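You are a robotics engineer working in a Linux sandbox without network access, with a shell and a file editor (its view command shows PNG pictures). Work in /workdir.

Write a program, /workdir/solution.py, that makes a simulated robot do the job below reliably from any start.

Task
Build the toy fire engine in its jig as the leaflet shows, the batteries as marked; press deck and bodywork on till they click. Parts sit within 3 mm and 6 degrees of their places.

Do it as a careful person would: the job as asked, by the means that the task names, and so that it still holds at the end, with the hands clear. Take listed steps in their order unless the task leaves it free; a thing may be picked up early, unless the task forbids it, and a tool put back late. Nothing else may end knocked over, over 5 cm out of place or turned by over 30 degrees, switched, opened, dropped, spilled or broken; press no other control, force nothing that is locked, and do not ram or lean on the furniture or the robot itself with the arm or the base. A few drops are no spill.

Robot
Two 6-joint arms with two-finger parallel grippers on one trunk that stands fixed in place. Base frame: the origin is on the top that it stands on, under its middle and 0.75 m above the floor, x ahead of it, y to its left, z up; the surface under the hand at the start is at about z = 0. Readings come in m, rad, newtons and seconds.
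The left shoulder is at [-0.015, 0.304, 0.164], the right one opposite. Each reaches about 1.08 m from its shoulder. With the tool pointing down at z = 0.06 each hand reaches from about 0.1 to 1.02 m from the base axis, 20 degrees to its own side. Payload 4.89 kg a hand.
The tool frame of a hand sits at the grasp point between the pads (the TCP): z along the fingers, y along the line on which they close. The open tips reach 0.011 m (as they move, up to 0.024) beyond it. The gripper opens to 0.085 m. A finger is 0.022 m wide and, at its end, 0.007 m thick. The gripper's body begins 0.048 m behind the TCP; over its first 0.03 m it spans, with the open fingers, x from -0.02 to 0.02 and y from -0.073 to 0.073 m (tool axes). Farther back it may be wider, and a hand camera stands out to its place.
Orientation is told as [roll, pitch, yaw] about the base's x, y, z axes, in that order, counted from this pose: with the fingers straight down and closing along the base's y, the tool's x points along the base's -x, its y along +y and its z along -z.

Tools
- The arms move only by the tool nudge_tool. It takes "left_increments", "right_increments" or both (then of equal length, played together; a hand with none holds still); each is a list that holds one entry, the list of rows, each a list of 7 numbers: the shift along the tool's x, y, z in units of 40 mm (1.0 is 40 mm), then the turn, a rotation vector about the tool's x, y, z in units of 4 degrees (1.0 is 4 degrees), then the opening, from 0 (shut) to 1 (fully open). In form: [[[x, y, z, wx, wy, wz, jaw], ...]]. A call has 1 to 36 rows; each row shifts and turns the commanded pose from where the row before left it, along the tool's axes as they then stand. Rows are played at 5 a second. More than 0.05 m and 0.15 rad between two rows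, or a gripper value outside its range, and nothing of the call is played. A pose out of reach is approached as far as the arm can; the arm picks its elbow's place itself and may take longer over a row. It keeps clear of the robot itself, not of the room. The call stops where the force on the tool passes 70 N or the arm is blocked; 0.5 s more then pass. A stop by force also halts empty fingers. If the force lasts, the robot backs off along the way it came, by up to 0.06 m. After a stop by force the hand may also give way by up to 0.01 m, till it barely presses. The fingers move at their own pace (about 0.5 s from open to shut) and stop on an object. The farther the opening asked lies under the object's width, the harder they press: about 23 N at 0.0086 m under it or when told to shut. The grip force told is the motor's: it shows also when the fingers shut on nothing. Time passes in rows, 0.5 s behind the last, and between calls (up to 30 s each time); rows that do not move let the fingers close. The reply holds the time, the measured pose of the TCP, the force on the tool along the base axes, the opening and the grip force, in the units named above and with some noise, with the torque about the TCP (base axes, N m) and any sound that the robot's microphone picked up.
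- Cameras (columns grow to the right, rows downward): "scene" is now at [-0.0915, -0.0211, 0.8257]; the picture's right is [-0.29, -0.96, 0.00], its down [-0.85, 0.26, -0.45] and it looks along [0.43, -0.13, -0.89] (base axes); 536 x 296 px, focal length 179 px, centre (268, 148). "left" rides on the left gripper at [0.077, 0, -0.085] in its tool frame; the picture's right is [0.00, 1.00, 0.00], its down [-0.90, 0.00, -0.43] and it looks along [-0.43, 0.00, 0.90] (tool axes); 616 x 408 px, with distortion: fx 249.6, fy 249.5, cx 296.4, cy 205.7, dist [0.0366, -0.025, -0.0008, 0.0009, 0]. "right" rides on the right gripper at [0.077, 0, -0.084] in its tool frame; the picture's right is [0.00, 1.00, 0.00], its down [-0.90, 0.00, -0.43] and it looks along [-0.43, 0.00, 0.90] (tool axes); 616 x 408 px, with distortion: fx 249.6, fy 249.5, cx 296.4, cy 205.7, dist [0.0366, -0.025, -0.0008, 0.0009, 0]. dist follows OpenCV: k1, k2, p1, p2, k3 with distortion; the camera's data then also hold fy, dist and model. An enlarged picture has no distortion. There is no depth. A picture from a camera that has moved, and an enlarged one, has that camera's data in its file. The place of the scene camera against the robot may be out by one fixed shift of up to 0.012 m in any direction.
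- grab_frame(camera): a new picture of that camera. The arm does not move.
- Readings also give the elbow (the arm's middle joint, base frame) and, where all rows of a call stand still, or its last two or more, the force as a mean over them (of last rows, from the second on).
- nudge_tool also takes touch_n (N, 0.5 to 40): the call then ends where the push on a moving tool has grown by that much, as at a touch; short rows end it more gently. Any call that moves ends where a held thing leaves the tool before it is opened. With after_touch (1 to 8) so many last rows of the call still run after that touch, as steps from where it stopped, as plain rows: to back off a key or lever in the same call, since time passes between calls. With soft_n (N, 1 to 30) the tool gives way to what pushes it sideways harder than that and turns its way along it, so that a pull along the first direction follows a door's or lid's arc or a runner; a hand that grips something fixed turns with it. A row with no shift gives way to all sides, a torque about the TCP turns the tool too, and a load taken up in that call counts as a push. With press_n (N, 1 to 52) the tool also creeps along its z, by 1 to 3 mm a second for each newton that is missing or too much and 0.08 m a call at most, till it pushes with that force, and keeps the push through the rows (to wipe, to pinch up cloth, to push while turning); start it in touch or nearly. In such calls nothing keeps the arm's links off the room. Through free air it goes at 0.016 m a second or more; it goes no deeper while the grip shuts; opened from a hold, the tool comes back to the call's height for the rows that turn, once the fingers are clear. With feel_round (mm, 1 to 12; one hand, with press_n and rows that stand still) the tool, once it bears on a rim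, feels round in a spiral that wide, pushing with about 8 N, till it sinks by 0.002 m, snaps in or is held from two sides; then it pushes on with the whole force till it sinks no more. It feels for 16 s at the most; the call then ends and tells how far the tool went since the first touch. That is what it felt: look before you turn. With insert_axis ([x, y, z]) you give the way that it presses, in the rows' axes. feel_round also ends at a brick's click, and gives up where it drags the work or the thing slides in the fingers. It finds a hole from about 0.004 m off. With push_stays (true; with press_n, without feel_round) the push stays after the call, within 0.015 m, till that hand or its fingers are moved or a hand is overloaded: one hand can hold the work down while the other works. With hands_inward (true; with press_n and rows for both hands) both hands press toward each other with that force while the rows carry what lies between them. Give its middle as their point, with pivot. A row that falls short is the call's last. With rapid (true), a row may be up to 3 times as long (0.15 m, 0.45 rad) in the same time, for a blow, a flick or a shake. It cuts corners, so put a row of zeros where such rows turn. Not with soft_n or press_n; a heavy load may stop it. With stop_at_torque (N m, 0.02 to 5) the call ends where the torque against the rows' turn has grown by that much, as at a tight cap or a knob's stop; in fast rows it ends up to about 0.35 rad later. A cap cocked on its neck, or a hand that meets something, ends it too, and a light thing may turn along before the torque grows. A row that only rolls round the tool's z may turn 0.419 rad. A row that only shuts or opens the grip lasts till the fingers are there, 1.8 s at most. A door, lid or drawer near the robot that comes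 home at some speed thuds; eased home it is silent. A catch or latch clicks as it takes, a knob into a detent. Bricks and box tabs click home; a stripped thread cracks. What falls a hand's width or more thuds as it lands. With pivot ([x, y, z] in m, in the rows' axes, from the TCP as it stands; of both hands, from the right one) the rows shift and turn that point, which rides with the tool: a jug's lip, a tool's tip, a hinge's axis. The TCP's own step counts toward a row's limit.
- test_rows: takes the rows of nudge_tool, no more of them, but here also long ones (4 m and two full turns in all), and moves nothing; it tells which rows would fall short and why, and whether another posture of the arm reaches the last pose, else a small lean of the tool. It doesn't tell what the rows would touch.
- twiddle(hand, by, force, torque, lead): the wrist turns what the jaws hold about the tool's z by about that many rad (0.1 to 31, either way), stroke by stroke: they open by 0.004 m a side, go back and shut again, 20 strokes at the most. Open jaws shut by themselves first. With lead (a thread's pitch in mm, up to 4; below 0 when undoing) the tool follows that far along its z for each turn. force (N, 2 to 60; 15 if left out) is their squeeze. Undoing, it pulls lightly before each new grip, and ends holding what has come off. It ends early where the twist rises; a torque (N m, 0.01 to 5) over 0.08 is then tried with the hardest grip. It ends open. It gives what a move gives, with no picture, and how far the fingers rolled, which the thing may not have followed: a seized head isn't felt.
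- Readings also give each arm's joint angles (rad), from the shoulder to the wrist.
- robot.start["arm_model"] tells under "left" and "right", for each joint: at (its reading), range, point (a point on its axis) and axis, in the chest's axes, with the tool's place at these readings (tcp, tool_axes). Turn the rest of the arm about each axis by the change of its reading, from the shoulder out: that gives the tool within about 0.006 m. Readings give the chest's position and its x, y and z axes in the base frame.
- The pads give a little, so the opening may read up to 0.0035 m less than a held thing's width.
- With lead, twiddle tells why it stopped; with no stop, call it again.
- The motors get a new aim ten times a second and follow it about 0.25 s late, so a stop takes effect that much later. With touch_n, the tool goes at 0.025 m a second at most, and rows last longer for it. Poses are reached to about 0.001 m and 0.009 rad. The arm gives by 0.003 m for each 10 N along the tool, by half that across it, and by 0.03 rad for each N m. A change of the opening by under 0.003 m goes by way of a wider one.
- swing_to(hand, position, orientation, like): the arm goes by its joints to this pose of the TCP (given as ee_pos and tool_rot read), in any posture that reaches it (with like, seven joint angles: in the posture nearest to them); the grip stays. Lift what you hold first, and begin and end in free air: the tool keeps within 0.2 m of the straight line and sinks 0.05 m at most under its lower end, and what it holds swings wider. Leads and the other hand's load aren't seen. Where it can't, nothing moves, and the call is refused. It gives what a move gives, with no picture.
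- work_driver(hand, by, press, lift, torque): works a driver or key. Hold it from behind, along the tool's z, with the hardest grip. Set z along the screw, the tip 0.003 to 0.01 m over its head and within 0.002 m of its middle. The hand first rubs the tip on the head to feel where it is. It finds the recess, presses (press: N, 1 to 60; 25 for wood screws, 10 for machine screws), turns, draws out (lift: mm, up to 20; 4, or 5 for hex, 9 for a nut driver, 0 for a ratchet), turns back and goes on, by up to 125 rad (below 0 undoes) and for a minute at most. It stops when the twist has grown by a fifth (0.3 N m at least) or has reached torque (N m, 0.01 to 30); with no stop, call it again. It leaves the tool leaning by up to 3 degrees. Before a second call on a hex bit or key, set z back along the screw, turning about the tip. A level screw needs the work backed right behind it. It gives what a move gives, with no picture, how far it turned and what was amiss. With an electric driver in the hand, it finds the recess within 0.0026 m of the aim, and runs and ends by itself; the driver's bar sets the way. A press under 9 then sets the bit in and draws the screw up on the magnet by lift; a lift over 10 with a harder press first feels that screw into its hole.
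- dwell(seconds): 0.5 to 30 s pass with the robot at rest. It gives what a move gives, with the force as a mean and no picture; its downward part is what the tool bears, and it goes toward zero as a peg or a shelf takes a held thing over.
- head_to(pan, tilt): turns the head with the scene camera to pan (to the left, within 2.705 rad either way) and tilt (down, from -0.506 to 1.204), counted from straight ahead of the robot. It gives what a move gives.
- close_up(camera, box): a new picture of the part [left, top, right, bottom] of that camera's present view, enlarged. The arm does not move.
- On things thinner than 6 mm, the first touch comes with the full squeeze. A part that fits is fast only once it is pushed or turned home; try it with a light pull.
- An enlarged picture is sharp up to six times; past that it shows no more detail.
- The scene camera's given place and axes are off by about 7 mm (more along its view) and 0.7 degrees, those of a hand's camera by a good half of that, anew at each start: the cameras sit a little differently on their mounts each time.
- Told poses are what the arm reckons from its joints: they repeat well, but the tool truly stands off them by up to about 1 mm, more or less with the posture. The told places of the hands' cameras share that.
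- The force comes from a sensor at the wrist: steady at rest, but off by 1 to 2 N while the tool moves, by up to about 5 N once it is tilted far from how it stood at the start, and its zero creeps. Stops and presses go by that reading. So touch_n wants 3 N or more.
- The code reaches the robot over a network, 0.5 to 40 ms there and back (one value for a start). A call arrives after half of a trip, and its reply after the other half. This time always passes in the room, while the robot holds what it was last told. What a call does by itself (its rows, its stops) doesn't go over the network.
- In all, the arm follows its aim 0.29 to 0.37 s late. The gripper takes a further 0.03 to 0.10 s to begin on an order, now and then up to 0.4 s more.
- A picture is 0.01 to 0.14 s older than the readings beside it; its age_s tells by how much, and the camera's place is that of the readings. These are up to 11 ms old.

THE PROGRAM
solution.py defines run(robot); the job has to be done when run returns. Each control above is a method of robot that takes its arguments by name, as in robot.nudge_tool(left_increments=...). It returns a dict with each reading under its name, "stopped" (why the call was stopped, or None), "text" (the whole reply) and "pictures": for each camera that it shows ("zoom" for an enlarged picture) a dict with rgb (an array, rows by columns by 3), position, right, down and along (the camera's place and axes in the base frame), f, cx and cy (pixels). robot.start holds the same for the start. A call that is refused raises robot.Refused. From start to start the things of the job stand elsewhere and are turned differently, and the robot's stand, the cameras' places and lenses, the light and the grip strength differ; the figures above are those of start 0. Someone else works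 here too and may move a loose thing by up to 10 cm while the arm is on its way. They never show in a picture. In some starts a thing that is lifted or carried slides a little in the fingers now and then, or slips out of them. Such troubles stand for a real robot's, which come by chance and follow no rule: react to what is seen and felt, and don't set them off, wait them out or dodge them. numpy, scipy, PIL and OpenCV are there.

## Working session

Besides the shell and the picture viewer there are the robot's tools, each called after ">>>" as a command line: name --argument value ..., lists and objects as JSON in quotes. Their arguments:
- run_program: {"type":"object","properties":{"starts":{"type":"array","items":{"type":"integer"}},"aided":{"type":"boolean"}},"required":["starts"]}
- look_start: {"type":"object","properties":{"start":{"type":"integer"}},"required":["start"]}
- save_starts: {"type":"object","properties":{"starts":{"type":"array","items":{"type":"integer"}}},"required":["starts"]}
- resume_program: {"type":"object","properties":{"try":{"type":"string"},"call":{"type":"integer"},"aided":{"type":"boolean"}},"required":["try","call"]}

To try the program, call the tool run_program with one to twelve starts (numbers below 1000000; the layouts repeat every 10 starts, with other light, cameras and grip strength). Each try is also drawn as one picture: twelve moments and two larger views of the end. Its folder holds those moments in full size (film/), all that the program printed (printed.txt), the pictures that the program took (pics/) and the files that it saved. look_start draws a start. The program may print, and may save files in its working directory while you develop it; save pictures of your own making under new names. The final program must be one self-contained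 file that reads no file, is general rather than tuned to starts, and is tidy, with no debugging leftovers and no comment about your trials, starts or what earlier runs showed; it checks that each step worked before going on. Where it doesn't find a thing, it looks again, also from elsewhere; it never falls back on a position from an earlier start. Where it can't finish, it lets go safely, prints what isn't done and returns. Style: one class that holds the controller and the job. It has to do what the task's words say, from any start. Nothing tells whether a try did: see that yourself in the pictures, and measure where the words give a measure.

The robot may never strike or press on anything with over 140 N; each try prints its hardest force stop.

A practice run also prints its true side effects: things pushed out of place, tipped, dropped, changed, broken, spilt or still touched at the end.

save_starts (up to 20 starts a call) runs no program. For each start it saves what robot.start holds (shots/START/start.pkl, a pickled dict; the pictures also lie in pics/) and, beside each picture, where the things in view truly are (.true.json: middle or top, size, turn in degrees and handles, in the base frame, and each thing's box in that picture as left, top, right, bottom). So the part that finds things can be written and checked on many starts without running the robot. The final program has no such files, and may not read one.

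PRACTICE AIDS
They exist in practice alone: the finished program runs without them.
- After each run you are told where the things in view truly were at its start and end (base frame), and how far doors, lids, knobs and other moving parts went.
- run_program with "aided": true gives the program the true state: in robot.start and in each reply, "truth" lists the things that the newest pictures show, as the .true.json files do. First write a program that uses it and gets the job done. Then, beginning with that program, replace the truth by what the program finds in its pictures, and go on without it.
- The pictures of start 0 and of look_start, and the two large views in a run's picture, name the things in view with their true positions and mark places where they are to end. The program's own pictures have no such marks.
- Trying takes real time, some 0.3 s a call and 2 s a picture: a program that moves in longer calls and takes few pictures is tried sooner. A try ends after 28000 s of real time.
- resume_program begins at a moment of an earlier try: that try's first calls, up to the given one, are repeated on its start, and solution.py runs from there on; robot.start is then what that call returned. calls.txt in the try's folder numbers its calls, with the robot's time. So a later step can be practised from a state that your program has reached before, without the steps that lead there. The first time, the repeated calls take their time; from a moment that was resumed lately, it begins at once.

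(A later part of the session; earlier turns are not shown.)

>>> run_program --starts '[170,171,172,173,174,175,176,177,178,179]' --aided true

```text
start 170: the program ran to its end; ended at 644 s after 433 calls; force stops 0; side effects: none; picture: runs/033_start170/film.png
truly, at the start (base frame, m): chassis middle [0.155, 0.008, 0.015], turned 69.0 degrees; wheel axle middle [0.243, 0.228, 0.022], turned -3.0 degrees; wheel axle middle [0.35, 0.201, 0.022], turned -94.0 degrees; wheel axle middle [0.387, -0.299, 0.022], turned 50.0 degrees; drive gearbox middle [0.09, -0.241, 0.011], turned -31.0 degrees; penlight battery middle [0.447, -0.113, 0.012], turned 1.0 degrees; penlight battery middle [0.449, -0.159, 0.012], turned 1.0 degrees; bench seat middle [0.425, -0.448, 0.017], turned 2.0 degrees; hose reel middle [0.466, -0.288, 0.01], turned -73.0 degrees; hose reel middle [0.283, -0.052, 0.01], turned 94.0 degrees; deck middle [0.154, -0.565, 0.018], turned -4.0 degrees; cab middle [0.395, -0.755, 0.029], turned 7.0 degrees; light bar middle [0.515, -0.542, 0.008], turned -149.0 degrees; tank body middle [0.365, -0.592, 0.029], turned 88.0 degrees; turntable middle [0.456, -0.381, 0.012], turned -90.0 degrees; ladder middle [0.45, -0.59, 0.006], turned -98.0 degrees
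truly, at the end (base frame, m): chassis middle [0.275, -0.28, 0.037], turned -90.0 degrees; wheel axle middle [0.274, -0.38, 0.034], turned -90.0 degrees; wheel axle middle [0.274, -0.238, 0.034], turned -90.0 degrees; wheel axle middle [0.275, -0.167, 0.034], turned 90.0 degrees; penlight battery middle [0.29, -0.203, 0.033], turned -90.0 degrees; penlight battery middle [0.262, -0.203, 0.033], turned 90.0 degrees; bench seat middle [0.274, -0.369, 0.076], turned -90.0 degrees; hose reel middle [0.261, -0.17, 0.062], turned -43.0 degrees; hose reel middle [0.29, -0.17, 0.062], turned 63.0 degrees; deck middle [0.275, -0.283, 0.049], turned -90.0 degrees; cab middle [0.274, -0.379, 0.081], turned -90.0 degrees; light bar middle [0.274, -0.392, 0.112], turned -90.0 degrees; tank body middle [0.275, -0.273, 0.081], turned -90.0 degrees; turntable middle [0.275, -0.223, 0.108], turned -90.0 degrees; ladder middle [0.275, -0.291, 0.116], turned -91.0 degrees; carton of ladders middle [0.65, -0.72, 0.055], turned -92.0 degrees
pressed ladder True 1 -> 0 431
The fire engine is built.
calls 433 t 644.0 wall 1069

start 171: the program ran to its end; ended at 696 s after 484 calls; force stops 0; side effects: none; picture: runs/033_start171/film.png
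truly, at the start (base frame, m): chassis middle [0.243, 0.03, 0.015], turned -92.0 degrees; wheel axle middle [0.407, 0.214, 0.022], turned 132.0 degrees; wheel axle middle [0.065, -0.119, 0.022], turned 117.0 degrees; wheel axle middle [0.164, -0.221, 0.022], turned -177.0 degrees; drive gearbox middle [0.365, -0.238, 0.011], turned -97.0 degrees; penlight battery middle [0.439, -0.085, 0.012], turned 2.0 degrees; penlight battery middle [0.441, -0.131, 0.012], turned 2.0 degrees; bench seat middle [0.164, -0.115, 0.017], turned -45.0 degrees; hose reel middle [0.321, -0.098, 0.01], turned -9.0 degrees; hose reel middle [0.342, -0.382, 0.01], turned 64.0 degrees; deck middle [0.171, -0.688, 0.018], turned -48.0 degrees; cab middle [0.353, -0.702, 0.029], turned 52.0 degrees; light bar middle [0.104, -0.288, 0.008], turned 31.0 degrees; tank body middle [0.365, -0.492, 0.029], turned 92.0 degrees; turntable middle [0.404, -0.345, 0.012], turned 131.0 degrees; ladder middle [0.48, -0.621, 0.006], turned -68.0 degrees
truly, at the end (base frame, m): chassis middle [0.276, -0.281, 0.037], turned -90.0 degrees; wheel axle middle [0.275, -0.238, 0.034], turned 90.0 degrees; wheel axle middle [0.275, -0.167, 0.034], turned 90.0 degrees; wheel axle middle [0.276, -0.381, 0.034], turned 90.0 degrees; drive gearbox middle [0.275, -0.31, 0.037], turned -90.0 degrees; penlight battery middle [0.291, -0.203, 0.033], turned -90.0 degrees; penlight battery middle [0.262, -0.203, 0.033], turned 90.0 degrees; bench seat middle [0.276, -0.369, 0.076], turned -90.0 degrees; hose reel middle [0.261, -0.169, 0.062], turned -69.0 degrees; hose reel middle [0.29, -0.17, 0.062], turned 124.0 degrees; deck middle [0.276, -0.284, 0.049], turned -90.0 degrees; cab middle [0.276, -0.38, 0.081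], turned -90.0 degrees; light bar middle [0.276, -0.393, 0.112], turned 90.0 degrees; tank body middle [0.276, -0.274, 0.081], turned -90.0 degrees; turntable middle [0.276, -0.224, 0.108], turned -91.0 degrees; ladder middle [0.275, -0.292, 0.116], turned -90.0 degrees
found axle 139 (175.4,-314.4,0.0 y-176.5) up [-0.0, 0.0, 1.0] err [-0.0, 0.0, 0.0] yaw -177.0 tilt 12
pick failed axle 148
slid front axle 159 [0.4, -0.1, 0.0] [-0.0, 0.0, 0.0]
slid deck 250 [-0.0, -0.0, 0.0] [-0.0, 0.0, 0.0]
set_in turntable True 385 9
pressed turntable True 1 -> 0 408
423 heard: pop, snap | stopped in row 14 (right hand): the force on the tool changed by as muc
pressed lightbar True 1 -> 1 439
pressed turntable True 1 -> 1 447
pressed cab True 1 -> 0 454
pressed ladder True 1 -> 0 482
The fire engine is built.
calls 484 t 696.3 wall 1193

start 172: the program ran to its end; ended at 667 s after 454 calls; force stops 0; side effects: none; picture: runs/033_start172/film.png
truly, at the start (base frame, m): chassis middle [0.112, -0.178, 0.015], turned 42.0 degrees; wheel axle middle [0.372, -0.436, 0.022], turned -143.0 degrees; wheel axle middle [0.153, -0.598, 0.022], turned 172.0 degrees; wheel axle middle [0.486, -0.217, 0.022], turned -164.0 degrees; drive gearbox middle [0.419, -0.566, 0.011], turned 105.0 degrees; penlight battery middle [0.468, -0.415, 0.012], turned -8.0 degrees; penlight battery middle [0.462, -0.461, 0.012], turned -8.0 degrees; bench seat middle [0.484, -0.734, 0.017], turned 84.0 degrees; hose reel middle [0.454, -0.314, 0.01], turned -12.0 degrees; hose reel middle [0.487, -0.838, 0.01], turned 109.0 degrees; deck middle [0.107, -0.958, 0.018], turned 85.0 degrees; cab middle [0.353, -0.982, 0.029], turned -103.0 degrees; light bar middle [0.489,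 -0.621, 0.008], turned 113.0 degrees; tank body middle [0.274, -0.823, 0.029], turned -123.0 degrees; turntable middle [0.353, -0.685, 0.012], turned 16.0 degrees; ladder middle [0.414, -0.833, 0.006], turned -97.0 degrees
truly, at the end (base frame, m): chassis middle [0.275, -0.58, 0.037], turned -90.0 degrees; wheel axle middle [0.275, -0.539, 0.034], turned 90.0 degrees; wheel axle middle [0.275, -0.68, 0.034], turned -90.0 degrees; wheel axle middle [0.275, -0.466, 0.034], turned 90.0 degrees; penlight battery middle [0.289, -0.503, 0.033], turned -90.0 degrees; penlight battery middle [0.26, -0.503, 0.033], turned 90.0 degrees; bench seat middle [0.274, -0.669, 0.076], turned -90.0 degrees; hose reel middle [0.289, -0.47, 0.062], turned -42.0 degrees; hose reel middle [0.26, -0.469, 0.062], turned 138.0 degrees; deck middle [0.275, -0.583, 0.049], turned -90.0 degrees; cab middle [0.274, -0.679, 0.081], turned -90.0 degrees; light bar middle [0.274, -0.692, 0.112], turned 90.0 degrees; tank body middle [0.275, -0.573, 0.081], turned -90.0 degrees; turntable middle [0.275, -0.523, 0.108], turned -90.0 degrees; ladder middle [0.274, -0.591, 0.116], turned -90.0 degrees; leaflet middle [0.629, -0.58, 0.133], turned -90.0 degrees
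found seat 279 (482.0,-734.1,0.0 y82.4) up [-0.0, 0.0, 1.0] err [0.0, 0.0, 0.0] yaw 83.0 tilt 0
carry failed seat 289 ng left the tool; the commanded pose is 
slid tank 323 [0.3, 0.0, 0.0] [0.0, -0.1, 0.0]
429 heard: snap, pop | stopped in row 14 (right hand): the force on the tool changed by as muc
pressed ladder True 1 -> 1 430
pressed ladder True 1 -> 1 438
pressed lightbar True 1 -> 1 446
pressed turntable True 1 -> 0 452
The fire engine is built.
calls 454 t 666.6 wall 1165

start 173: the program ran to its end; ended at 941 s after 645 calls; force stops 0; side effects: none; picture: runs/033_start173/film.png
truly, at the start (base frame, m): chassis middle [0.262, 0.386, 0.015], turned -82.0 degrees; wheel axle middle [0.509, 0.48, 0.022], turned 18.0 degrees; wheel axle middle [0.041, 0.25, 0.022], turned -146.0 degrees; wheel axle middle [0.061, 0.125, 0.022], turned 77.0 degrees; drive gearbox middle [0.376, 0.102, 0.011], turned -89.0 degrees; penlight battery middle [0.463, 0.204, 0.012], turned 8.0 degrees; penlight battery middle [0.47, 0.158, 0.012], turned 8.0 degrees; hose reel middle [0.555, 0.275, 0.01], turned 172.0 degrees; hose reel middle [0.521, -0.338, 0.01], turned 98.0 degrees; deck middle [0.223, -0.346, 0.018], turned -106.0 degrees; cab middle [0.479, -0.456, 0.029], turned -49.0 degrees; light bar middle [0.29, -0.167, 0.008], turned -95.0 degrees; tank body middle [0.428, -0.225, 0.029], turned -79.0 degrees; turntable middle [0.192, -0.033, 0.012], turned -40.0 degrees; ladder middle [0.42, -0.1, 0.006], turned -169.0 degrees; leaflet middle [0.629, 0.02, 0.133], turned -90.0 degrees
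truly, at the end (base frame, m): chassis middle [0.275, 0.019, 0.037], turned -90.0 degrees; wheel axle middle [0.276, -0.081, 0.034], turned -90.0 degrees; wheel axle middle [0.275, 0.134, 0.034], turned -90.0 degrees; wheel axle middle [0.275, 0.061, 0.034], turned 91.0 degrees; drive gearbox middle [0.276, -0.01, 0.037], turned -89.0 degrees; penlight battery middle [0.29, 0.097, 0.033], turned -90.0 degrees; penlight battery middle [0.261, 0.096, 0.033], turned 91.0 degrees; bench seat middle [0.275, -0.069, 0.076], turned -90.0 degrees; hose reel middle [0.261, 0.13, 0.062], turned 172.0 degrees; hose reel middle [0.29, 0.13, 0.062], turned 128.0 degrees; deck middle [0.275, 0.016, 0.049], turned -90.0 degrees; cab middle [0.275, -0.08, 0.081], turned -90.0 degrees; light bar middle [0.275, -0.093, 0.112], turned -90.0 degrees; tank body middle [0.275, 0.026, 0.081], turned -90.0 degrees; turntable middle [0.275, 0.076, 0.108], turned -89.0 degrees; ladder middle [0.275, 0.008, 0.116], turned -90.0 degrees
pick failed chassis 72
slid chassis 83 [0.2, 0.1, 0.0] [0.0, 0.0, 0.0]
slid chassis 97 [0.0, 0.0, -0.0] [-0.0, -0.1, -0.0]
set_in chassis True 82 25
pick failed axle 168
found battery 213 (417.1,179.6,0.0 y-19.8) up [0.0, 0.0, 1.0] err [-0.0, 0.0, -0.0] yaw -20.0 tilt 154
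carry failed battery 222 ng left the tool; the commanded pose is 
set_in right battery False 254 42
put back battery 296
pick failed battery 303
found battery 336 (386.5,212.0,0.0 y-6.9) up [0.0, 0.0, 1.0] err [-1.0, -0.0, -0.0] yaw -7.0 tilt 39
carry failed battery 345 ng left the tool; the commanded pose is 
found battery 365 (358.1,181.5,0.0 y14.1) up [0.0, -0.0, 1.0] err [-0.0, 1.0, -0.0] yaw 14.0 tilt 18
carry failed battery 374 ng left the tool; the commanded pose is 
slid right battery 398 [-0.2, 0.0, 0.0] [-0.0, 0.1, -0.0]
slid deck 443 [-0.2, 0.1, -0.0] [0.0, -0.1, 0.0]
pressed ladder True 1 -> 0 643
The fire engine is built.
calls 645 t 941.1 wall 1467

start 174: the program ran to its end; ended at 724 s after 486 calls; force stops 0; side effects: none; picture: runs/033_start174/film.png
truly, at the start (base frame, m): chassis middle [0.179, 0.112, 0.015], turned 78.0 degrees; wheel axle middle [0.259, 0.176, 0.022], turned -12.0 degrees; wheel axle middle [0.453, 0.227, 0.022], turned -55.0 degrees; wheel axle middle [0.374, -0.092, 0.022], turned 177.0 degrees; drive gearbox middle [0.16, -0.119, 0.011], turned 85.0 degrees; penlight battery middle [0.46, -0.107, 0.012], turned -6.0 degrees; penlight battery middle [0.455, -0.153, 0.012], turned -6.0 degrees; bench seat middle [0.468, -0.616, 0.017], turned 167.0 degrees; hose reel middle [0.21, -0.262, 0.01], turned -176.0 degrees; hose reel middle [0.46, 0.018, 0.01], turned 165.0 degrees; deck middle [0.354, -0.63, 0.018], turned -84.0 degrees; cab middle [0.413, -0.356, 0.029], turned 37.0 degrees; light bar middle [0.384, -0.273, 0.008], turned -99.0 degrees; tank body middle [0.086, -0.622, 0.029], turned 111.0 degrees; turntable middle [0.446, -0.713, 0.012], turned -110.0 degrees; ladder middle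 [0.488, -0.383, 0.006], turned -90.0 degrees
truly, at the end (base frame, m): chassis middle [0.275, -0.281, 0.037], turned -90.0 degrees; wheel axle middle [0.274, -0.239, 0.034], turned -90.0 degrees; wheel axle middle [0.275, -0.166, 0.034], turned -90.0 degrees; wheel axle middle [0.275, -0.381, 0.034], turned 90.0 degrees; drive gearbox middle [0.275, -0.31, 0.037], turned -90.0 degrees; penlight battery middle [0.261, -0.203, 0.033], turned 90.0 degrees; bench seat middle [0.275, -0.369, 0.076], turned -90.0 degrees; hose reel middle [0.26, -0.17, 0.062], turned -176.0 degrees; hose reel middle [0.289, -0.17, 0.062], turned 135.0 degrees; deck middle [0.275, -0.284, 0.049], turned -90.0 degrees; cab middle [0.275, -0.38, 0.081], turned -90.0 degrees; light bar middle [0.275, -0.393, 0.112], turned -90.0 degrees; tank body middle [0.275, -0.274, 0.081], turned -90.0 degrees; turntable middle [0.275, -0.224, 0.108], turned -90.0 degrees; ladder middle [0.275, -0.292, 0.116], turned -90.0 degrees; carton of ladders middle [0.65, -0.72, 0.055], turned -92.0 degrees
pick failed ladder 39
found chassis 72 (241.0,-151.9,28.0 y-10.3) up [0.02, 0.15, 0.99] err [-0.0, 1.0, -1.0] yaw -11.0 tilt 9
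carry failed chassis 81 ng left the tool; the commanded pose is 
found axle 160 (398.4,-86.6,0.0 y177.1) up [0.0, 0.0, 1.0] err [-0.0, 1.0, 0.0] yaw 177.0 tilt 62
pick failed axle 169
slid front axle 180 [-2.6, -0.5, -0.0] [0.0, 0.1, -0.0]
pressed ladder True 1 -> 0 484
The fire engine is built.
calls 486 t 723.5 wall 1188

start 175: the program ran to its end; ended at 739 s after 486 calls; force stops 0; side effects: none; picture: runs/033_start175/film.png
truly, at the start (base frame, m): chassis middle [0.21, 0.343, 0.015], turned 70.0 degrees; wheel axle middle [0.343, 0.608, 0.024], turned -149.0 degrees; wheel axle middle [0.461, 0.58, 0.022], turned -89.0 degrees; wheel axle middle [0.404, 0.414, 0.024], turned 6.0 degrees; drive gearbox middle [0.349, 0.257, 0.011], turned 109.0 degrees; penlight battery middle [0.433, 0.257, 0.012], turned -5.0 degrees; penlight battery middle [0.429, 0.211, 0.012], turned -5.0 degrees; bench seat middle [0.381, 0.087, 0.017], turned 38.0 degrees; hose reel middle [0.434, 0.013, 0.01], turned -74.0 degrees; hose reel middle [0.202, -0.033, 0.01], turned -51.0 degrees; deck middle [0.129, -0.143, 0.018], turned -93.0 degrees; cab middle [0.293, -0.369, 0.029], turned -83.0 degrees; light bar middle [0.188, 0.176, 0.008], turned 83.0 degrees; tank body middle [0.289, -0.166, 0.029], turned -118.0 degrees; turntable middle [0.51, -0.176, 0.012], turned 180.0 degrees; ladder middle [0.41, -0.137, 0.006], turned -72.0 degrees
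truly, at the end (base frame, m): chassis middle [0.276, 0.119, 0.037], turned -90.0 degrees; wheel axle middle [0.276, 0.161, 0.034], turned 90.0 degrees; wheel axle middle [0.276, 0.019, 0.034], turned 90.0 degrees; wheel axle middle [0.276, 0.233, 0.034], turned 90.0 degrees; bench seat middle [0.276, 0.031, 0.076], turned -89.0 degrees; hose reel middle [0.29, 0.23, 0.062], turned -44.0 degrees; hose reel middle [0.261, 0.23, 0.062], turned -51.0 degrees; deck middle [0.276, 0.116, 0.049], turned -90.0 degrees; cab middle [0.276, 0.02, 0.081], turned -90.0 degrees; light bar middle [0.276, 0.007, 0.112], turned 91.0 degrees; tank body middle [0.276, 0.126, 0.081], turned -90.0 degrees; turntable middle [0.275, 0.176, 0.108], turned -88.0 degrees; ladder middle [0.277, 0.108, 0.116], turned -88.0 degrees; carton of wheels middle [0.64, 0.54, 0.075], turned -89.0 degrees; wheel rest middle [0.364, 0.502, 0.005], turned -94.0 degrees; carton of shafts middle [0.655, 0.76, 0.045], turned -93.0 degrees
slid front axle 131 [2.7, 0.9, -0.0] [0.0, -0.1, 0.0]
slid right battery 178 [-0.5, -0.1, 0.0] [0.0, 0.2, 0.0]
slid gearbox 201 [0.1, 0.1, 0.0] [-0.0, -0.0, 0.0]
slid tank 312 [0.3, 0.1, 0.0] [0.0, -0.1, -0.0]
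slid turntable 358 [0.3, 0.0, -5.2] [0.0, -0.0, -11.7]
set_in turntable True 357 7
put back ladder 405
found ladder 416 (376.6,24.0,12.1 y87.0) up [-0.0, -0.0, -1.0] err [-1.0, -0.0, -0.0] yaw -93.0 tilt 180
found ladder 447 (384.6,91.1,0.0 y90.2) up [0.0, -0.0, 1.0] err [-1.0, -0.0, -0.0] yaw 90.0 tilt 0
relay ladder fallen True 456
pressed ladder True 1 -> 0 484
The fire engine is built.
calls 486 t 738.8 wall 1215

start 176: the program ran to its end; ended at 881 s after 536 calls; force stops 0; side effects: none; picture: runs/033_start176/film.png
truly, at the start (base frame, m): chassis middle [0.164, -0.119, 0.015], turned 68.0 degrees; wheel axle middle [0.488, 0.113, 0.022], turned 67.0 degrees; wheel axle middle [0.22, 0.107, 0.022], turned 79.0 degrees; wheel axle middle [0.461, -0.002, 0.022], turned 170.0 degrees; drive gearbox middle [0.355, -0.168, 0.011], turned -82.0 degrees; penlight battery middle [0.467, -0.139, 0.012], turned -3.0 degrees; penlight battery middle [0.465, -0.185, 0.012], turned -3.0 degrees; bench seat middle [0.459, -0.37, 0.017], turned -60.0 degrees; hose reel middle [0.4, -0.331, 0.01], turned -103.0 degrees; hose reel middle [0.342, -0.305, 0.01], turned -19.0 degrees; deck middle [0.251, -0.614, 0.018], turned 86.0 degrees; cab middle [0.148, -0.607, 0.029], turned 67.0 degrees; light bar middle [0.48, -0.46, 0.008], turned -131.0 degrees; tank body middle [0.381, -0.585, 0.029], turned 47.0 degrees; turntable middle [0.408, -0.459, 0.012], turned 139.0 degrees; ladder middle [0.191, -0.378, 0.006], turned 84.0 degrees
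truly, at the end (base frame, m): chassis middle [0.275, -0.279, 0.037], turned -90.0 degrees; wheel axle middle [0.274, -0.166, 0.034], turned 90.0 degrees; wheel axle middle [0.275, -0.238, 0.034], turned 90.0 degrees; wheel axle middle [0.275, -0.38, 0.034], turned 90.0 degrees; hose reel middle [0.29, -0.168, 0.062], turned -73.0 degrees; hose reel middle [0.26, -0.168, 0.062], turned -19.0 degrees; deck middle [0.275, -0.282, 0.049], turned -90.0 degrees; cab middle [0.275, -0.378, 0.081], turned -90.0 degrees; light bar middle [0.275, -0.391, 0.112], turned -90.0 degrees; tank body middle [0.275, -0.272, 0.081], turned -90.0 degrees; turntable middle [0.275, -0.222, 0.108], turned -90.0 degrees; ladder middle [0.141, -0.409, 0.006], turned 81.0 degrees; carton of ladders middle [0.65, -0.72, 0.055], turned -92.0 degrees; leaflet middle [0.629, -0.28, 0.133], turned -90.0 degrees
pick failed ladder 38
pick failed ladder 48
found ladder 62 (141.0,-408.5,0.0 y80.8) up [0.0, 0.0, 1.0] err [-0.0, -0.0, -0.0] yaw 81.0 tilt 0
pick failed ladder 71
relay ladder  False 71
pick failed gearbox 209
pick failed gearbox 216
found gearbox 228 (358.4,-167.8,1.6 y-82.2) up [0.0, 0.19, 0.98] err [-1.0, 0.0, -1.0] yaw -82.0 tilt 0
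pick failed gearbox 237
relay ladder  False 455
survey 455
NOT found ladder 501 [([0.141, -0.409, 0.006], 0)]
survey 502
NOT found ladder 533 [([0.141, -0.409, 0.006], 0)]
Not put on: ladder
calls 536 t 880.9 wall 1435

start 177: the program ran to its end; ended at 632 s after 330 calls; force stops 0; side effects: none; picture: runs/033_start177/film.png
truly, at the start (base frame, m): chassis middle [0.136, -0.215, 0.015], turned -11.0 degrees; wheel axle middle [0.201, -0.012, 0.022], turned 58.0 degrees; wheel axle middle [0.438, -0.011, 0.022], turned -118.0 degrees; wheel axle middle [0.349, -0.255, 0.024], turned -5.0 degrees; drive gearbox middle [0.478, -0.157, 0.011], turned 119.0 degrees; penlight battery middle [0.43, -0.41, 0.012], turned 24.0 degrees; penlight battery middle [0.448, -0.452, 0.012], turned 24.0 degrees; bench seat middle [0.204, -0.525, 0.017], turned -10.0 degrees; hose reel middle [0.518, -0.729, 0.01], turned 25.0 degrees; hose reel middle [0.208, -0.703, 0.01], turned 167.0 degrees; cab middle [0.395, -0.604, 0.029], turned -176.0 degrees; light bar middle [0.414, -0.331, 0.008], turned -78.0 degrees; tank body middle [0.359, -0.746, 0.029], turned -61.0 degrees; turntable middle [0.46, -0.747, 0.012], turned 69.0 degrees; ladder middle [0.277, -0.912, 0.006], turned -22.0 degrees; carton of wheels middle [0.64, -0.06, 0.075], turned -89.0 degrees
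truly, at the end (base frame, m): chassis middle [0.275, -0.479, 0.037], turned -90.0 degrees; wheel axle middle [0.274, -0.437, 0.034], turned -90.0 degrees; wheel axle middle [0.275, -0.579, 0.034], turned 90.0 degrees; wheel axle middle [0.274, -0.365, 0.034], turned -90.0 degrees; drive gearbox middle [0.274, -0.508, 0.037], turned -90.0 degrees; penlight battery middle [0.289, -0.402, 0.033], turned -90.0 degrees; penlight battery middle [0.261, -0.401, 0.033], turned 90.0 degrees; bench seat middle [0.384, -0.51, 0.017], turned 0.0 degrees; hose reel middle [0.518, -0.729, 0.01], turned 25.0 degrees; hose reel middle [0.208, -0.703, 0.01], turned 167.0 degrees; deck middle [0.092, -0.666, 0.018], turned 103.0 degrees; cab middle [0.395, -0.604, 0.029], turned -176.0 degrees; light bar middle [0.414, -0.331, 0.008], turned -78.0 degrees; tank body middle [0.359, -0.746, 0.029], turned -61.0 degrees; turntable middle [0.46, -0.747, 0.012], turned 69.0 degrees; ladder middle [0.277, -0.912, 0.006], turned -22.0 degrees
relay deck  False 48
pick failed battery 178
pick failed gearbox 241
found gearbox 253 (535.5,-191.5,0.0 y120.2) up [0.0, -0.0, 1.0] err [-0.0, 0.0, 0.0] yaw 120.0 tilt 0
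pick failed gearbox 263
slid gearbox 287 [0.3, -0.0, -1.2] [0.0, -0.8, 0.2]
relay deck  False 298
survey 298
relay deck  False 313
survey 313
relay deck  False 328
Not put on: deck, left reel, right reel, seat, tank, cab, turntable, lightbar, ladder
calls 330 t 632.5 wall 1084

start 178: the program ran to its end; ended at 717 s after 473 calls; force stops 0; side effects: none; picture: runs/033_start178/film.png
truly, at the start (base frame, m): chassis middle [0.165, 0.004, 0.015], turned 82.0 degrees; wheel axle middle [0.232, 0.224, 0.022], turned -89.0 degrees; wheel axle middle [0.313, -0.027, 0.024], turned 160.0 degrees; wheel axle middle [0.491, 0.124, 0.022], turned -141.0 degrees; drive gearbox middle [0.368, -0.178, 0.011], turned -76.0 degrees; penlight battery middle [0.47, -0.147, 0.012], turned 12.0 degrees; penlight battery middle [0.48, -0.192, 0.012], turned 12.0 degrees; bench seat middle [0.196, -0.243, 0.017], turned 90.0 degrees; hose reel middle [0.43, -0.33, 0.01], turned -117.0 degrees; deck middle [0.147, -0.622, 0.018], turned 134.0 degrees; cab middle [0.334, -0.583, 0.029], turned -110.0 degrees; tank body middle [0.522, -0.508, 0.029], turned 2.0 degrees; turntable middle [0.381, -0.407, 0.012], turned 173.0 degrees; ladder middle [0.113, -0.272, 0.006], turned 112.0 degrees; leaflet middle [0.624, -0.21, 0.133], turned -91.0 degrees; carton of wheels middle [0.64, 0.14, 0.075], turned -89.0 degrees
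truly, at the end (base frame, m): chassis middle [0.274, -0.281, 0.037], turned -90.0 degrees; wheel axle middle [0.274, -0.167, 0.034], turned -90.0 degrees; wheel axle middle [0.275, -0.381, 0.034], turned 90.0 degrees; wheel axle middle [0.274, -0.239, 0.034], turned -90.0 degrees; drive gearbox middle [0.275, -0.31, 0.037], turned -90.0 degrees; penlight battery middle [0.287, -0.203, 0.033], turned -90.0 degrees; penlight battery middle [0.261, -0.203, 0.033], turned 90.0 degrees; bench seat middle [0.275, -0.368, 0.076], turned -89.0 degrees; hose reel middle [0.289, -0.17, 0.062], turned -86.0 degrees; hose reel middle [0.259, -0.169, 0.062], turned -11.0 degrees; deck middle [0.274, -0.284, 0.049], turned -90.0 degrees; cab middle [0.275, -0.38, 0.081], turned -90.0 degrees; light bar middle [0.275, -0.393, 0.112], turned -90.0 degrees; tank body middle [0.274, -0.274, 0.081], turned -90.0 degrees; turntable middle [0.275, -0.224, 0.108], turned -90.0 degrees; ladder middle [0.274, -0.292, 0.116], turned -90.0 degrees
slid chassis 76 [-0.3, 0.0, -0.0] [0.0, -0.0, 0.0]
pick failed battery 162
pick failed battery 165
pick failed battery 168
slid deck 271 [-0.2, 0.0, -0.0] [0.0, -0.0, -0.0]
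slid seat 340 [-0.6, 1.6, -0.0] [-0.1, 0.0, 0.0]
pressed ladder True 1 -> 0 471
The fire engine is built.
calls 473 t 716.9 wall 1155

start 179: the program ran to its end; ended at 627 s after 440 calls; force stops 0; side effects: none; picture: runs/033_start179/film.png
truly, at the start (base frame, m): chassis middle [0.097, -0.224, 0.015], turned -150.0 degrees; wheel axle middle [0.309, -0.108, 0.022], turned 96.0 degrees; wheel axle middle [0.47, -0.197, 0.022], turned 60.0 degrees; wheel axle middle [0.23, -0.313, 0.022], turned -40.0 degrees; drive gearbox middle [0.385, -0.518, 0.011], turned -101.0 degrees; penlight battery middle [0.472, -0.393, 0.012], turned 3.0 degrees; penlight battery middle [0.475, -0.439, 0.012], turned 3.0 degrees; bench seat middle [0.511, -0.29, 0.017], turned 159.0 degrees; hose reel middle [0.149, -0.598, 0.01], turned -118.0 degrees; hose reel middle [0.345, -0.709, 0.01], turned -9.0 degrees; deck middle [0.255, -0.876, 0.018], turned -89.0 degrees; cab middle [0.446, -0.997, 0.029], turned 155.0 degrees; tank body middle [0.344, -0.863, 0.029], turned -90.0 degrees; turntable middle [0.479, -0.593, 0.012], turned -69.0 degrees; ladder middle [0.483, -0.866, 0.006], turned -145.0 degrees; carton of wheels middle [0.64, -0.16, 0.075], turned -89.0 degrees
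truly, at the end (base frame, m): chassis middle [0.276, -0.581, 0.037], turned -90.0 degrees; wheel axle middle [0.276, -0.538, 0.034], turned -90.0 degrees; wheel axle middle [0.275, -0.466, 0.034], turned -90.0 degrees; wheel axle middle [0.276, -0.68, 0.034], turned -90.0 degrees; drive gearbox middle [0.275, -0.609, 0.037], turned -90.0 degrees; penlight battery middle [0.29, -0.503, 0.033], turned -90.0 degrees; penlight battery middle [0.262, -0.503, 0.033], turned 90.0 degrees; bench seat middle [0.276, -0.669, 0.076], turned -90.0 degrees; hose reel middle [0.261, -0.47, 0.062], turned -55.0 degrees; hose reel middle [0.29, -0.469, 0.062], turned -9.0 degrees; deck middle [0.276, -0.584, 0.049], turned -90.0 degrees; cab middle [0.276, -0.68, 0.081], turned -90.0 degrees; light bar middle [0.276, -0.693, 0.112], turned -90.0 degrees; tank body middle [0.276, -0.574, 0.081], turned -90.0 degrees; turntable middle [0.276, -0.524, 0.108], turned -90.0 degrees; ladder middle [0.276, -0.592, 0.116], turned -90.0 degrees
slid rear axle 82 [0.0, -0.0, -3.5] [0.2, -0.0, -0.0]
slid middle axle 104 [0.7, 1.0, -5.3] [0.5, 0.0, 0.1]
slid left battery 151 [-0.6, -0.0, 0.0] [0.0, 0.3, 0.0]
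slid seat 287 [0.1, 0.0, -4.4] [0.0, -0.0, 0.0]
found tank 310 (349.5,-923.0,0.0 y-89.4) up [0.0, -0.0, 1.0] err [-0.0, -0.0, -0.0] yaw -89.0 tilt 0
pick failed tank 319
slid tank 330 [0.4, 0.3, -1.6] [-0.0, -0.4, 0.0]
pressed ladder True 1 -> 0 438
The fire engine is built.
calls 440 t 626.6 wall 1102
```

```bash
cd /workdir; sed -n '/== prepare/,/== chassis/p' runs/033_start176/log.txt | cut -c1-220; echo; sed -n '/== prepare/,/== chassis/p' runs/033_start177/log.txt | cut -c1-200; grep -n "identify deck" runs/033_start177/log.txt; cat dev/why3.py
```

```text
== prepare (call 35, t 46, wall 123)
  PICK ladder right cost 8.7 lean 30 room 3.8 at (190.9,-376.5,0.0 y83.8) goal (408.0,-702.0,0.0 y60.0) tilt 0 w 26
37 t81.3 nudge r 23  (195.5,-337.1,96.3 y83.9) F [-1.0, -1.0, 0.6] w33.1 g0 
38 close_up right
   rec 38 ladder (190.9,-376.5,0.0 y83.8) -> (190.4,-377.6,0.1 y83.7) q 0.70
   TRUE loose ladder [-0.3, -0.7, -0.2] yaw 0.3 tilt 0
pick failed ladder 38
  PICK ladder right cost 10.0 lean 40 room 4.1 at (190.4,-377.6,0.1 y83.7) goal (408.0,-702.0,0.0 y60.0) tilt 0 w 26
40 t97.9 nudge r 16  (193.3,-355.7,96.3 y84.0) F [-1.8, -1.3, 0.5] w33.1 g0 
41 close_up right
   rec 41 ladder (190.4,-377.6,0.1 y83.7) -> (190.6,-377.5,0.0 y83.7) q 0.69
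   TRUE loose ladder [-0.4, -0.5, -0.1] yaw 0.3 tilt 0
43 t99.5 nudge r 2  (193.4,-355.0,47.1 y83.4) F [-1.8, -1.7, 0.9] w33.1 g0 
44 t101.2 nudge r 2 {'touch_n': 4} (193.2,-355.6,27.1 y83.5) F [-1.5, -1.3, 0.7] w33.1 g0 
45 t102.0 nudge r 1  (193.2,-355.6,27.1 y83.5) F [-2.0, -1.4, 0.7] w29.3 g0 
46 t103.0 nudge r 1  (193.2,-355.6,27.0 y83.6) F [-1.8, -1.3, 0.6] w16.4 g0 
47 t104.0 nudge r 1  (193.2,-355.6,27.0 y83.5) F [-2.0, -1.5, 0.6] w33.1 g0 
48 t105.1 nudge r 2  (193.2,-354.6,85.0 y83.9) F [-2.0, -1.1, 0.4] w33.1 g0 
pick failed ladder 48
  PICK ladder right cost 10.2 lean 40 room 3.9 at (190.6,-377.5,0.0 y83.7) goal (408.0,-702.0,0.0 y60.0) tilt 0 w 26
50 t124.6 nudge r 36  (302.8,-300.6,225.4 y-48.6) F [-1.6, -0.2, -0.7] w33.1 g0 
51 t129.7 nudge r 22  (193.2,-354.9,95.3 y-96.3) F [-2.0, -1.4, 0.5] w33.1 g0 
52 close_up right
   rec 52 ladder (190.6,-377.5,0.0 y83.7) -> (179.1,-357.8,-0.0 y88.2) q 0.02
   TRUE loose ladder [-36.7, 45.8, -0.1] yaw -2.7 tilt 0
54 t138.7 nudge r 36  (224.3,-477.0,269.9 y-0.1) F [0.4, -0.3, 0.3] w85.0 g0 
55 t139.7 nudge r 2  (224.7,-477.2,270.0 y-0.2) F [0.7, -0.1, 0.4] w85.0 g0 
56 grab_frame right
58 t141.9 nudge r 6  (187.9,-320.2,252.1 y1.5) F [0.3, -1.3, 1.3] w85.0 g0 
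59 grab_frame right
61 t143.9 nudge r 5  (223.6,-277.2,270.3 y0.2) F [0.0, -0.5, 0.3] w85.0 g0 
62 grab_frame right
  identify ladder ['(141.0,-408.6,0.0 y81.0)']
64 t152.0 nudge r 9  (196.8,-384.7,80.6 y2.5) F [-0.1, -0.9, 1.4] w85.0 g0 
65 close_up right
67 t156.4 nudge r 18  (219.7,-453.4,153.7 y-2.1) F [1.1, 0.2, 1.2] w85.0 g0 
68 close_up right
70 t161.6 nudge r 22  (92.6,-327.2,282.1 y-2.1) F [-0.4, -0.3, 0.3] w85.0 g0 
71 close_up right
found ladder 62 (141.0,-408.5,0.0 y80.8) up [0.0, 0.0, 1.0] err [-0.0, -0.0, -0.0] yaw 81.0 tilt 0
pick failed ladder 71
relay ladder  False 71
== chassis (call 71, t 162, wall 353)

== prepare (call 35, t 43, wall 108)
  PICK seat right cost 4.6 lean 20 room 2.3 at (205.4,-524.9,0.0 y-12.2) goal (384.0,-510.0,0.0 y-0.0) tilt 0 w 40
37 t74.9 nudge r 19  (211.4,-526.1,94.5 y-12.0) F [0.1, -0.1, 1.3] w55.9 g0 
38 close_up right
   rec 38 seat (205.4,-524.9,0.0 y-12.2) -> (204.4,-525.1,-0.2 y-9.7) q 0.43
   TRUE loose seat [-0.4, -0.0, 0.7] yaw -0.3 tilt 0
40 t76.9 nudge r 2  (210.6,-525.2,64.3 y-10.0) F [0.2, -0.4, 0.9] w55.9 g0 
41 t79.1 nudge r 3 {'touch_n': 4} (210.6,-525.8,31.3 y-10.0) F [0.2, 0.1, 1.2] w55.9 g0 
42 t80.1 nudge r 1  (210.5,-525.7,31.3 y-9.9) F [0.2, 0.3, 0.8] w43.2 g0 
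43 t81.1 nudge r 1  (210.5,-525.7,31.3 y-9.9) F [-0.1, 0.3, 1.0] w39.9 g35 
45 t84.8 nudge r 15  (390.1,-509.7,45.2 y-0.1) F [0.9, 0.4, 0.6] w39.9 g35 
46 t87.2 nudge r 10 {'touch_n': 4} (390.0,-509.9,31.3 y-0.1) F [0.4, -0.2, 1.4] w39.9 g35 stopped in row 9 (right hand): TOUCH
47 t88.2 nudge r 1  (390.0,-509.9,31.2 y-0.1) F [0.3, 0.1, 1.0] w45.2 g0 
48 t89.6 nudge r 4  (389.9,-509.7,94.4 y-0.1) F [0.2, -0.2, 0.4] w45.2 g0 
relay deck  False 48
  PICK chassis right cost 2.9 lean 10 room 6.0 at (135.8,-215.4,0.0 y-10.8) goal (168.0,-126.0,0.0 y-60.0) tilt 0 w 56
50 t114.7 nudge r 15  (183.6,-224.8,91.2 y-10.7) F [0.1, -0.1, 0.6] w72.1 g0 
51 close_up right
   rec 51 chassis (135.8,-215.4,0.0 y-10.8) -> (136.1,-215.1,-0.1 y-10.8) q 0.49
   TRUE loose chassis [-0.1, 0.1, 0.3] yaw -0.2 tilt 0
53 t116.4 nudge r 2  (183.8,-224.2,56.8 y-10.7) F [-0.1, 0.4, 1.0] w72.1 g0 
54 t118.6 nudge r 3 {'touch_n': 4} (183.8,-224.7,23.1 y-10.7) F [0.8, -0.1, 0.7] w72.1 g0 
55 t119.6 nudge r 1  (183.8,-224.7,23.1 y-10.7) F [0.8, 0.2, 0.4] w59.2 g0 
56 t120.7 nudge r 1  (183.8,-224.7,23.2 y-10.7) F [-0.2, -0.2, 1.2] w55.9 g36 
58 t125.9 nudge r 23  (192.3,-168.3,76.6 y-59.8) F [0.0, -0.1, -0.1] w55.9 g36 
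59 t132.4 nudge r 30 {'touch_n': 4} (191.9,-167.7,23.2 y-59.7) F [0.5, 0.3, 1.1] w55.9 g36 stopped in row 30 (right hand): TOUCH
60 t133.5 nudge r 1  (191.9,-167.7,23.1 y-59.7) F [-0.4, 0.4, 0.4] w61.2 g0 
61 t134.9 nudge r 4  (191.8,-167.7,91.5 y-59.7) F [-0.1, -0.1, 0.6] w61.5 g0 
== chassis (call 61, t 135, wall 283)
38:  identify deck ['(91.9,-669.2,0.0 y103.1)']
397:  identify deck ['(91.9,-669.3,0.0 y103.1)']
417:  identify deck ['(91.6,-669.1,0.0 y103.1)']
__name__='x'
exec(open('/workdir/dev/rand.py').read())
def droute(hand, start, goal, scene, width, load=STROKE.outline, sag=0.):
    points = np.concatenate([gripper(round(width)).outline, load, load - sag * goal[2, :3]])
    below = max(tool[2, 3] - moved(tool, points)[:, 2].min() for tool in (start, goal)); out=[]
    for height in (.07, .1, .135, .2):
        a, b = (raised(tool, max(height + below - tool[2, 3], 0)) for tool in (start, goal))
        for radius, front in ((0, 0), (.27, 0), (.33, 0), (0, .23), (.39, 0), (.33, .23)):
            c, d = (shifted(tool, (max(front - tool[0, 3], 0) * (front and abs(tool[1, 3]) < .3), 0, 0)) for tool in (a, b))
            up, over, down = leg(start, a), leg(a, c) + swing(hand, c, d, radius) + leg(d, b), leg(b, goal)
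            checked = up[1:] + over + down
            if not arm_allows(hand, checked, width): out.append('A%d'%[arm_allows(hand,[t],width) for t in checked].index(False)); continue
            if not limbs_clear(hand, checked, scene): out.append('L'); continue
            tools = [between(q, p, third / 3) for p, q in zip([a, *over], over) for third in range(3)]
            sg=[shoulder_gap(hand,[t],load) for t in checked]
            out.append('g%.0f/s%.0f@%d/%d'%(gap(swept(tools, points), scene, WELL_CLEAR)/MM, min(sg)/MM,np.argmin(sg),len(up)))
    print('  ',' '.join(out))
    return None
seed,kind=sys.argv[1].split(':'); b=rworld(int(seed)); CURB[0]=b
_route=route; N=[0]
def route(*a,**k):
    r=_route(*a,**k)
    if r is None and N[0]<int(sys.argv[2]): N[0]+=1; print(np.round(a[1][:3,3],3),'tilt',round(np.degrees(np.arccos(-a[1][2,2])))); droute(*a,**k)
    if N[0]>=int(sys.argv[2]): sys.exit()
    return r
for p in b.lying(kind):
    st=[s for s in STEPS if s.kind==kind][0]
    pl=b.at_turn(st).direct_plan(p) or b.relay_plan(p,st); print(pl and tag(pl))
```

View /workdir/runs/033_start176/film.png

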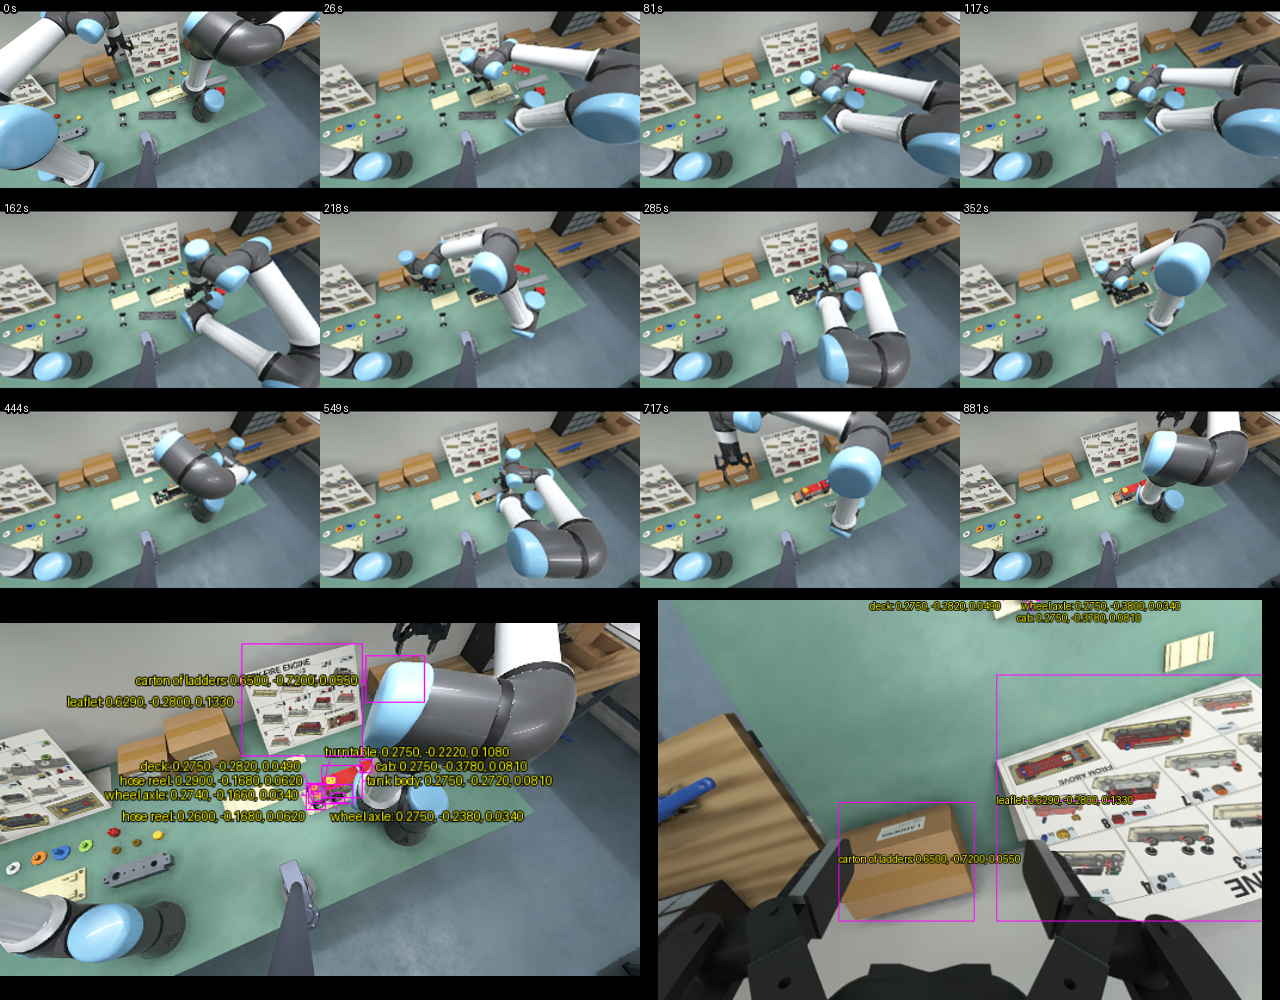

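```bash
cd /workdir; ls runs/033_start176/state* runs/033_start177/state* | head -40 | tr '\n' ' '; cat dev/why.py; cat dev/rand.py
```

```text
runs/033_start176/state_035.pkl runs/033_start176/state_071.pkl runs/033_start176/state_093.pkl runs/033_start176/state_115.pkl runs/033_start176/state_137.pkl runs/033_start176/state_159.pkl runs/033_start176/state_184.pkl runs/033_start176/state_206.pkl runs/033_start176/state_272.pkl runs/033_start176/state_296.pkl runs/033_start176/state_318.pkl runs/033_start176/state_340.pkl runs/033_start176/state_362.pkl runs/033_start176/state_386.pkl runs/033_start176/state_411.pkl runs/033_start176/state_433.pkl runs/033_start176/state_455.pkl runs/033_start177/state_035.pkl runs/033_start177/state_061.pkl runs/033_start177/state_084.pkl runs/033_start177/state_106.pkl runs/033_start177/state_128.pkl runs/033_start177/state_150.pkl runs/033_start177/state_175.pkl runs/033_start177/state_234.pkl runs/033_start177/state_298.pkl __name__='x'
exec(open('/workdir/dev/rand.py').read())
import collections
def why(b,part):
    k=part.kind; T=b.takes(part,GRIPS[k]+SPARE_GRIPS[k]+PINCHES[k]); C=collections.Counter(); good=[]
    named=[('things',b.things(part)),('fixed',[(b.fixed,flat())]),('mast',[(MAST,flat())]),('foot',[(FOOT_ROOM,pose(base_of(h))) for h in SIDE])]
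    for pl in T[::max(1,len(T)//400)]:
        take=take_of(pl); tools=[take,backed(take,pl.rise)]; r=[]
        if not all(arm_allows(pl.hand,tools,w) for w in (pl.opening,pl.width)): r.append('allows')
        if shaft_gap(take,pl.opening,.03,[(SHAPES[k],part.pose)])<2*MM: r.append('self')
        for n,sc in named+[('idle',arm_scene(other(pl.hand),b.parking(other(pl.hand)),JAW))]:
            if not limbs_clear(pl.hand,tools,sc): r.append('limb-'+n)
            if min(shaft_gap(take,pl.opening,pl.rise,sc),shaft_gap(take,pl.width,.03,sc))<=1.2*MM: r.append(n)
        C[pl.hand[0],*r]+=1
        if not r: good.append(pl)
    print('  takes',len(T),sorted(C.items(),key=lambda e:len(e[0]))[:9],'good',[(p.hand[0],p.width,round(np.degrees(np.arccos(-take_of(p)[2,2])))) for p in good[:6]],len(good))
for a in sys.argv[1:]:
    seed,kind=a.split(':')[:2]; b=rworld(int(seed))
    for p in b.lying(kind):
        o=moved(p.pose,SHAPES[kind].outline)
        if len(b.lying(kind))>1 and b.direct_plan(p) if False else False: continue
        print(seed,kind,np.round(p.pose[:2,3],3),'foot',round(min(norm((o-base_of(h))[:,:2],axis=1).min() for h in SIDE)/MM),'fixed',round(gap(o,[(b.fixed,flat())],.2)/MM),'things',round(gap(o,b.things(p),.2)/MM)); why(b,p)
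exec(open('/workdir/dev/w.py').read())
import signal
BOX=dict(chassis=(.08,.3,.14,.42),axle=(.04,.51,-.03,.53),gearbox=(.08,.49,0,.33),seat=(.08,.52,-.35,.32),reel=(.08,.555,-.37,.32),deck=(.08,.37,-.42,-.17),
  cab=(.1,.49,-.5,-.07),lightbar=(.08,.52,-.3,.2),tank=(.08,.52,-.38,-.18),turntable=(.1,.52,-.45,.05),ladder=(.1,.5,-.45,.02))
def rworld(seed):
    rng=np.random.default_rng(seed); b=world(int(rng.integers(10))); y=-.58+.1*(seed%8); dy=y-b.jig[1,3]
    b.jig=flat(.275,y,0,-PI/2); b.fixed=shape((GREY,[(s.corners+(0,dy,0))/MM for s in b.fixed.solids]))
    b.vacant=(BENCH[...,0]>-.05)&(BENCH[...,0]<.53)&(np.abs(BENCH[...,1]-y)<.59)&~footprint([(b.fixed,flat())])
    b.active='right' if y<0 else 'left'; b.mount={b.active:flat()}
    low=shape((GREY,[s.corners/MM for s in b.fixed.solids if s.corners[:,2].max()<.1]+[block(560,800,-1500,1500,0,100)]))
    while True:
        P=[Record(kind=p.kind,pose=shifted(p.pose,(0,dy,0)),barred=[],sure=True) for p in b.loose if p.kind=='battery']
        TIGHT='reel seat lightbar turntable axle cab ladder gearbox tank'.split()[seed%9]; order='deck chassis tank ladder gearbox cab axle axle axle seat lightbar turntable reel reel'.split()
        if seed>=1000: order.remove(TIGHT); order.insert(0,TIGHT)
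        for k in order:
            for _ in range(400):
                x0,x1,y0,y1=BOX[k]; W=flat(rng.uniform(x0,x1),y+rng.uniform(y0,y1),0,rng.uniform(-PI,PI)); _=None
                if seed>=1000 and k==TIGHT and not any(q.kind==k for q in P):
                    h='right' if y<-.05 else 'left'; a=rng.uniform(-1.7,1.7); W=flat(*(base_of(h)[:2]+rng.uniform(.13,.145)*np.array([np.cos(a),np.sin(a)])),0,rng.uniform(-PI,PI))
                o=moved(W,SHAPES[k].outline)*(1,1,0)+(0,0,.004)
                if min(norm((W[:3,3]-base_of(h))[:2]) for h in SIDE)<.13: continue
                if (gap(o,[(SHAPES[q.kind],flat(*q.pose[:2,3],0,yaw_of(q.pose))) for q in P],.03)>=.02 and all(gap(moved(q.pose,SHAPES[q.kind].outline)*(1,1,0)+(0,0,.004),[(SHAPES[k],W)],.03)>=.02 for q in P)
                    and gap(o,b.assembly(),.01)>.003 and gap(o,[(MAST,flat())],.03)>.022 and gap(o,[(low,flat())],.01)>.003 and gap(o,[(b.fixed,flat())],.02)>.011 and o[:,0].min()>-.035
                    and min(norm((o-base_of(h))[:,:2],axis=1).min() for h in SIDE)>.088 and np.abs(o[:,1]-y).max()<.58 and o[:,0].max()<.55):
                    P.append(Record(kind=k,pose=W,barred=[],sure=True)); break
            else: break
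        else: break
    b.loose=P; return b
def sim2(b):
    """the real flow of prepare/put_on with instant, perfect handling"""
    out=[]; CURB[0]=b
    def pick(pl): b.active=pl.hand; b.mount[pl.hand]=flat(); b.last=pl; b.tag=tag(pl); return True
    def set_down(pl,place): out.append(f"[{pl.part.kind[:3]}>{b.tag}{'*' if pl.lie[2,2]<.999 else ''}]"); pl.part.pose=flat(*place[:2,3],0,yaw_of(place)); return True
    def fit_in(pl): pick(pl); out.append(b.step.kind[:3]+':'+b.tag); return True
    def finish(part): b.forget(part); b.built[b.step.name]=Record(kind=b.step.kind,pose=b.seat_of(b.step,flat())); return True
    b.pick,b.carry,b.set_down,b.fit_in,b.finish,b.find_again,b.survey=pick,lambda pl:True,set_down,fit_in,finish,lambda p:None,lambda:(_ for _ in ()).throw(TimeoutError('stuck'))
    try: b.prepare(); out.append('|'); ok=all(map(b.put_on,STEPS))
    except TimeoutError as e: ok=False; out.append(f'{e} {b.step.name} {[(np.round(p.pose[:2,3],2).tolist(),round(np.degrees(yaw_of(p.pose)))) for p in b.lying(b.step.kind)]}')
    return ok,' '.join(out)
def alarm(*a): raise TimeoutError('timeout')
if __name__=='__main__':
    signal.signal(signal.SIGALRM,alarm)
    for seed in range(*map(int,sys.argv[1:4])):
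        b=rworld(seed); t0=time.time(); signal.alarm(200); r=sim2(b); signal.alarm(0); print(seed,'y%.2f'%b.jig[1,3],'%.0fs'%(time.time()-t0),*r,flush=True)
```

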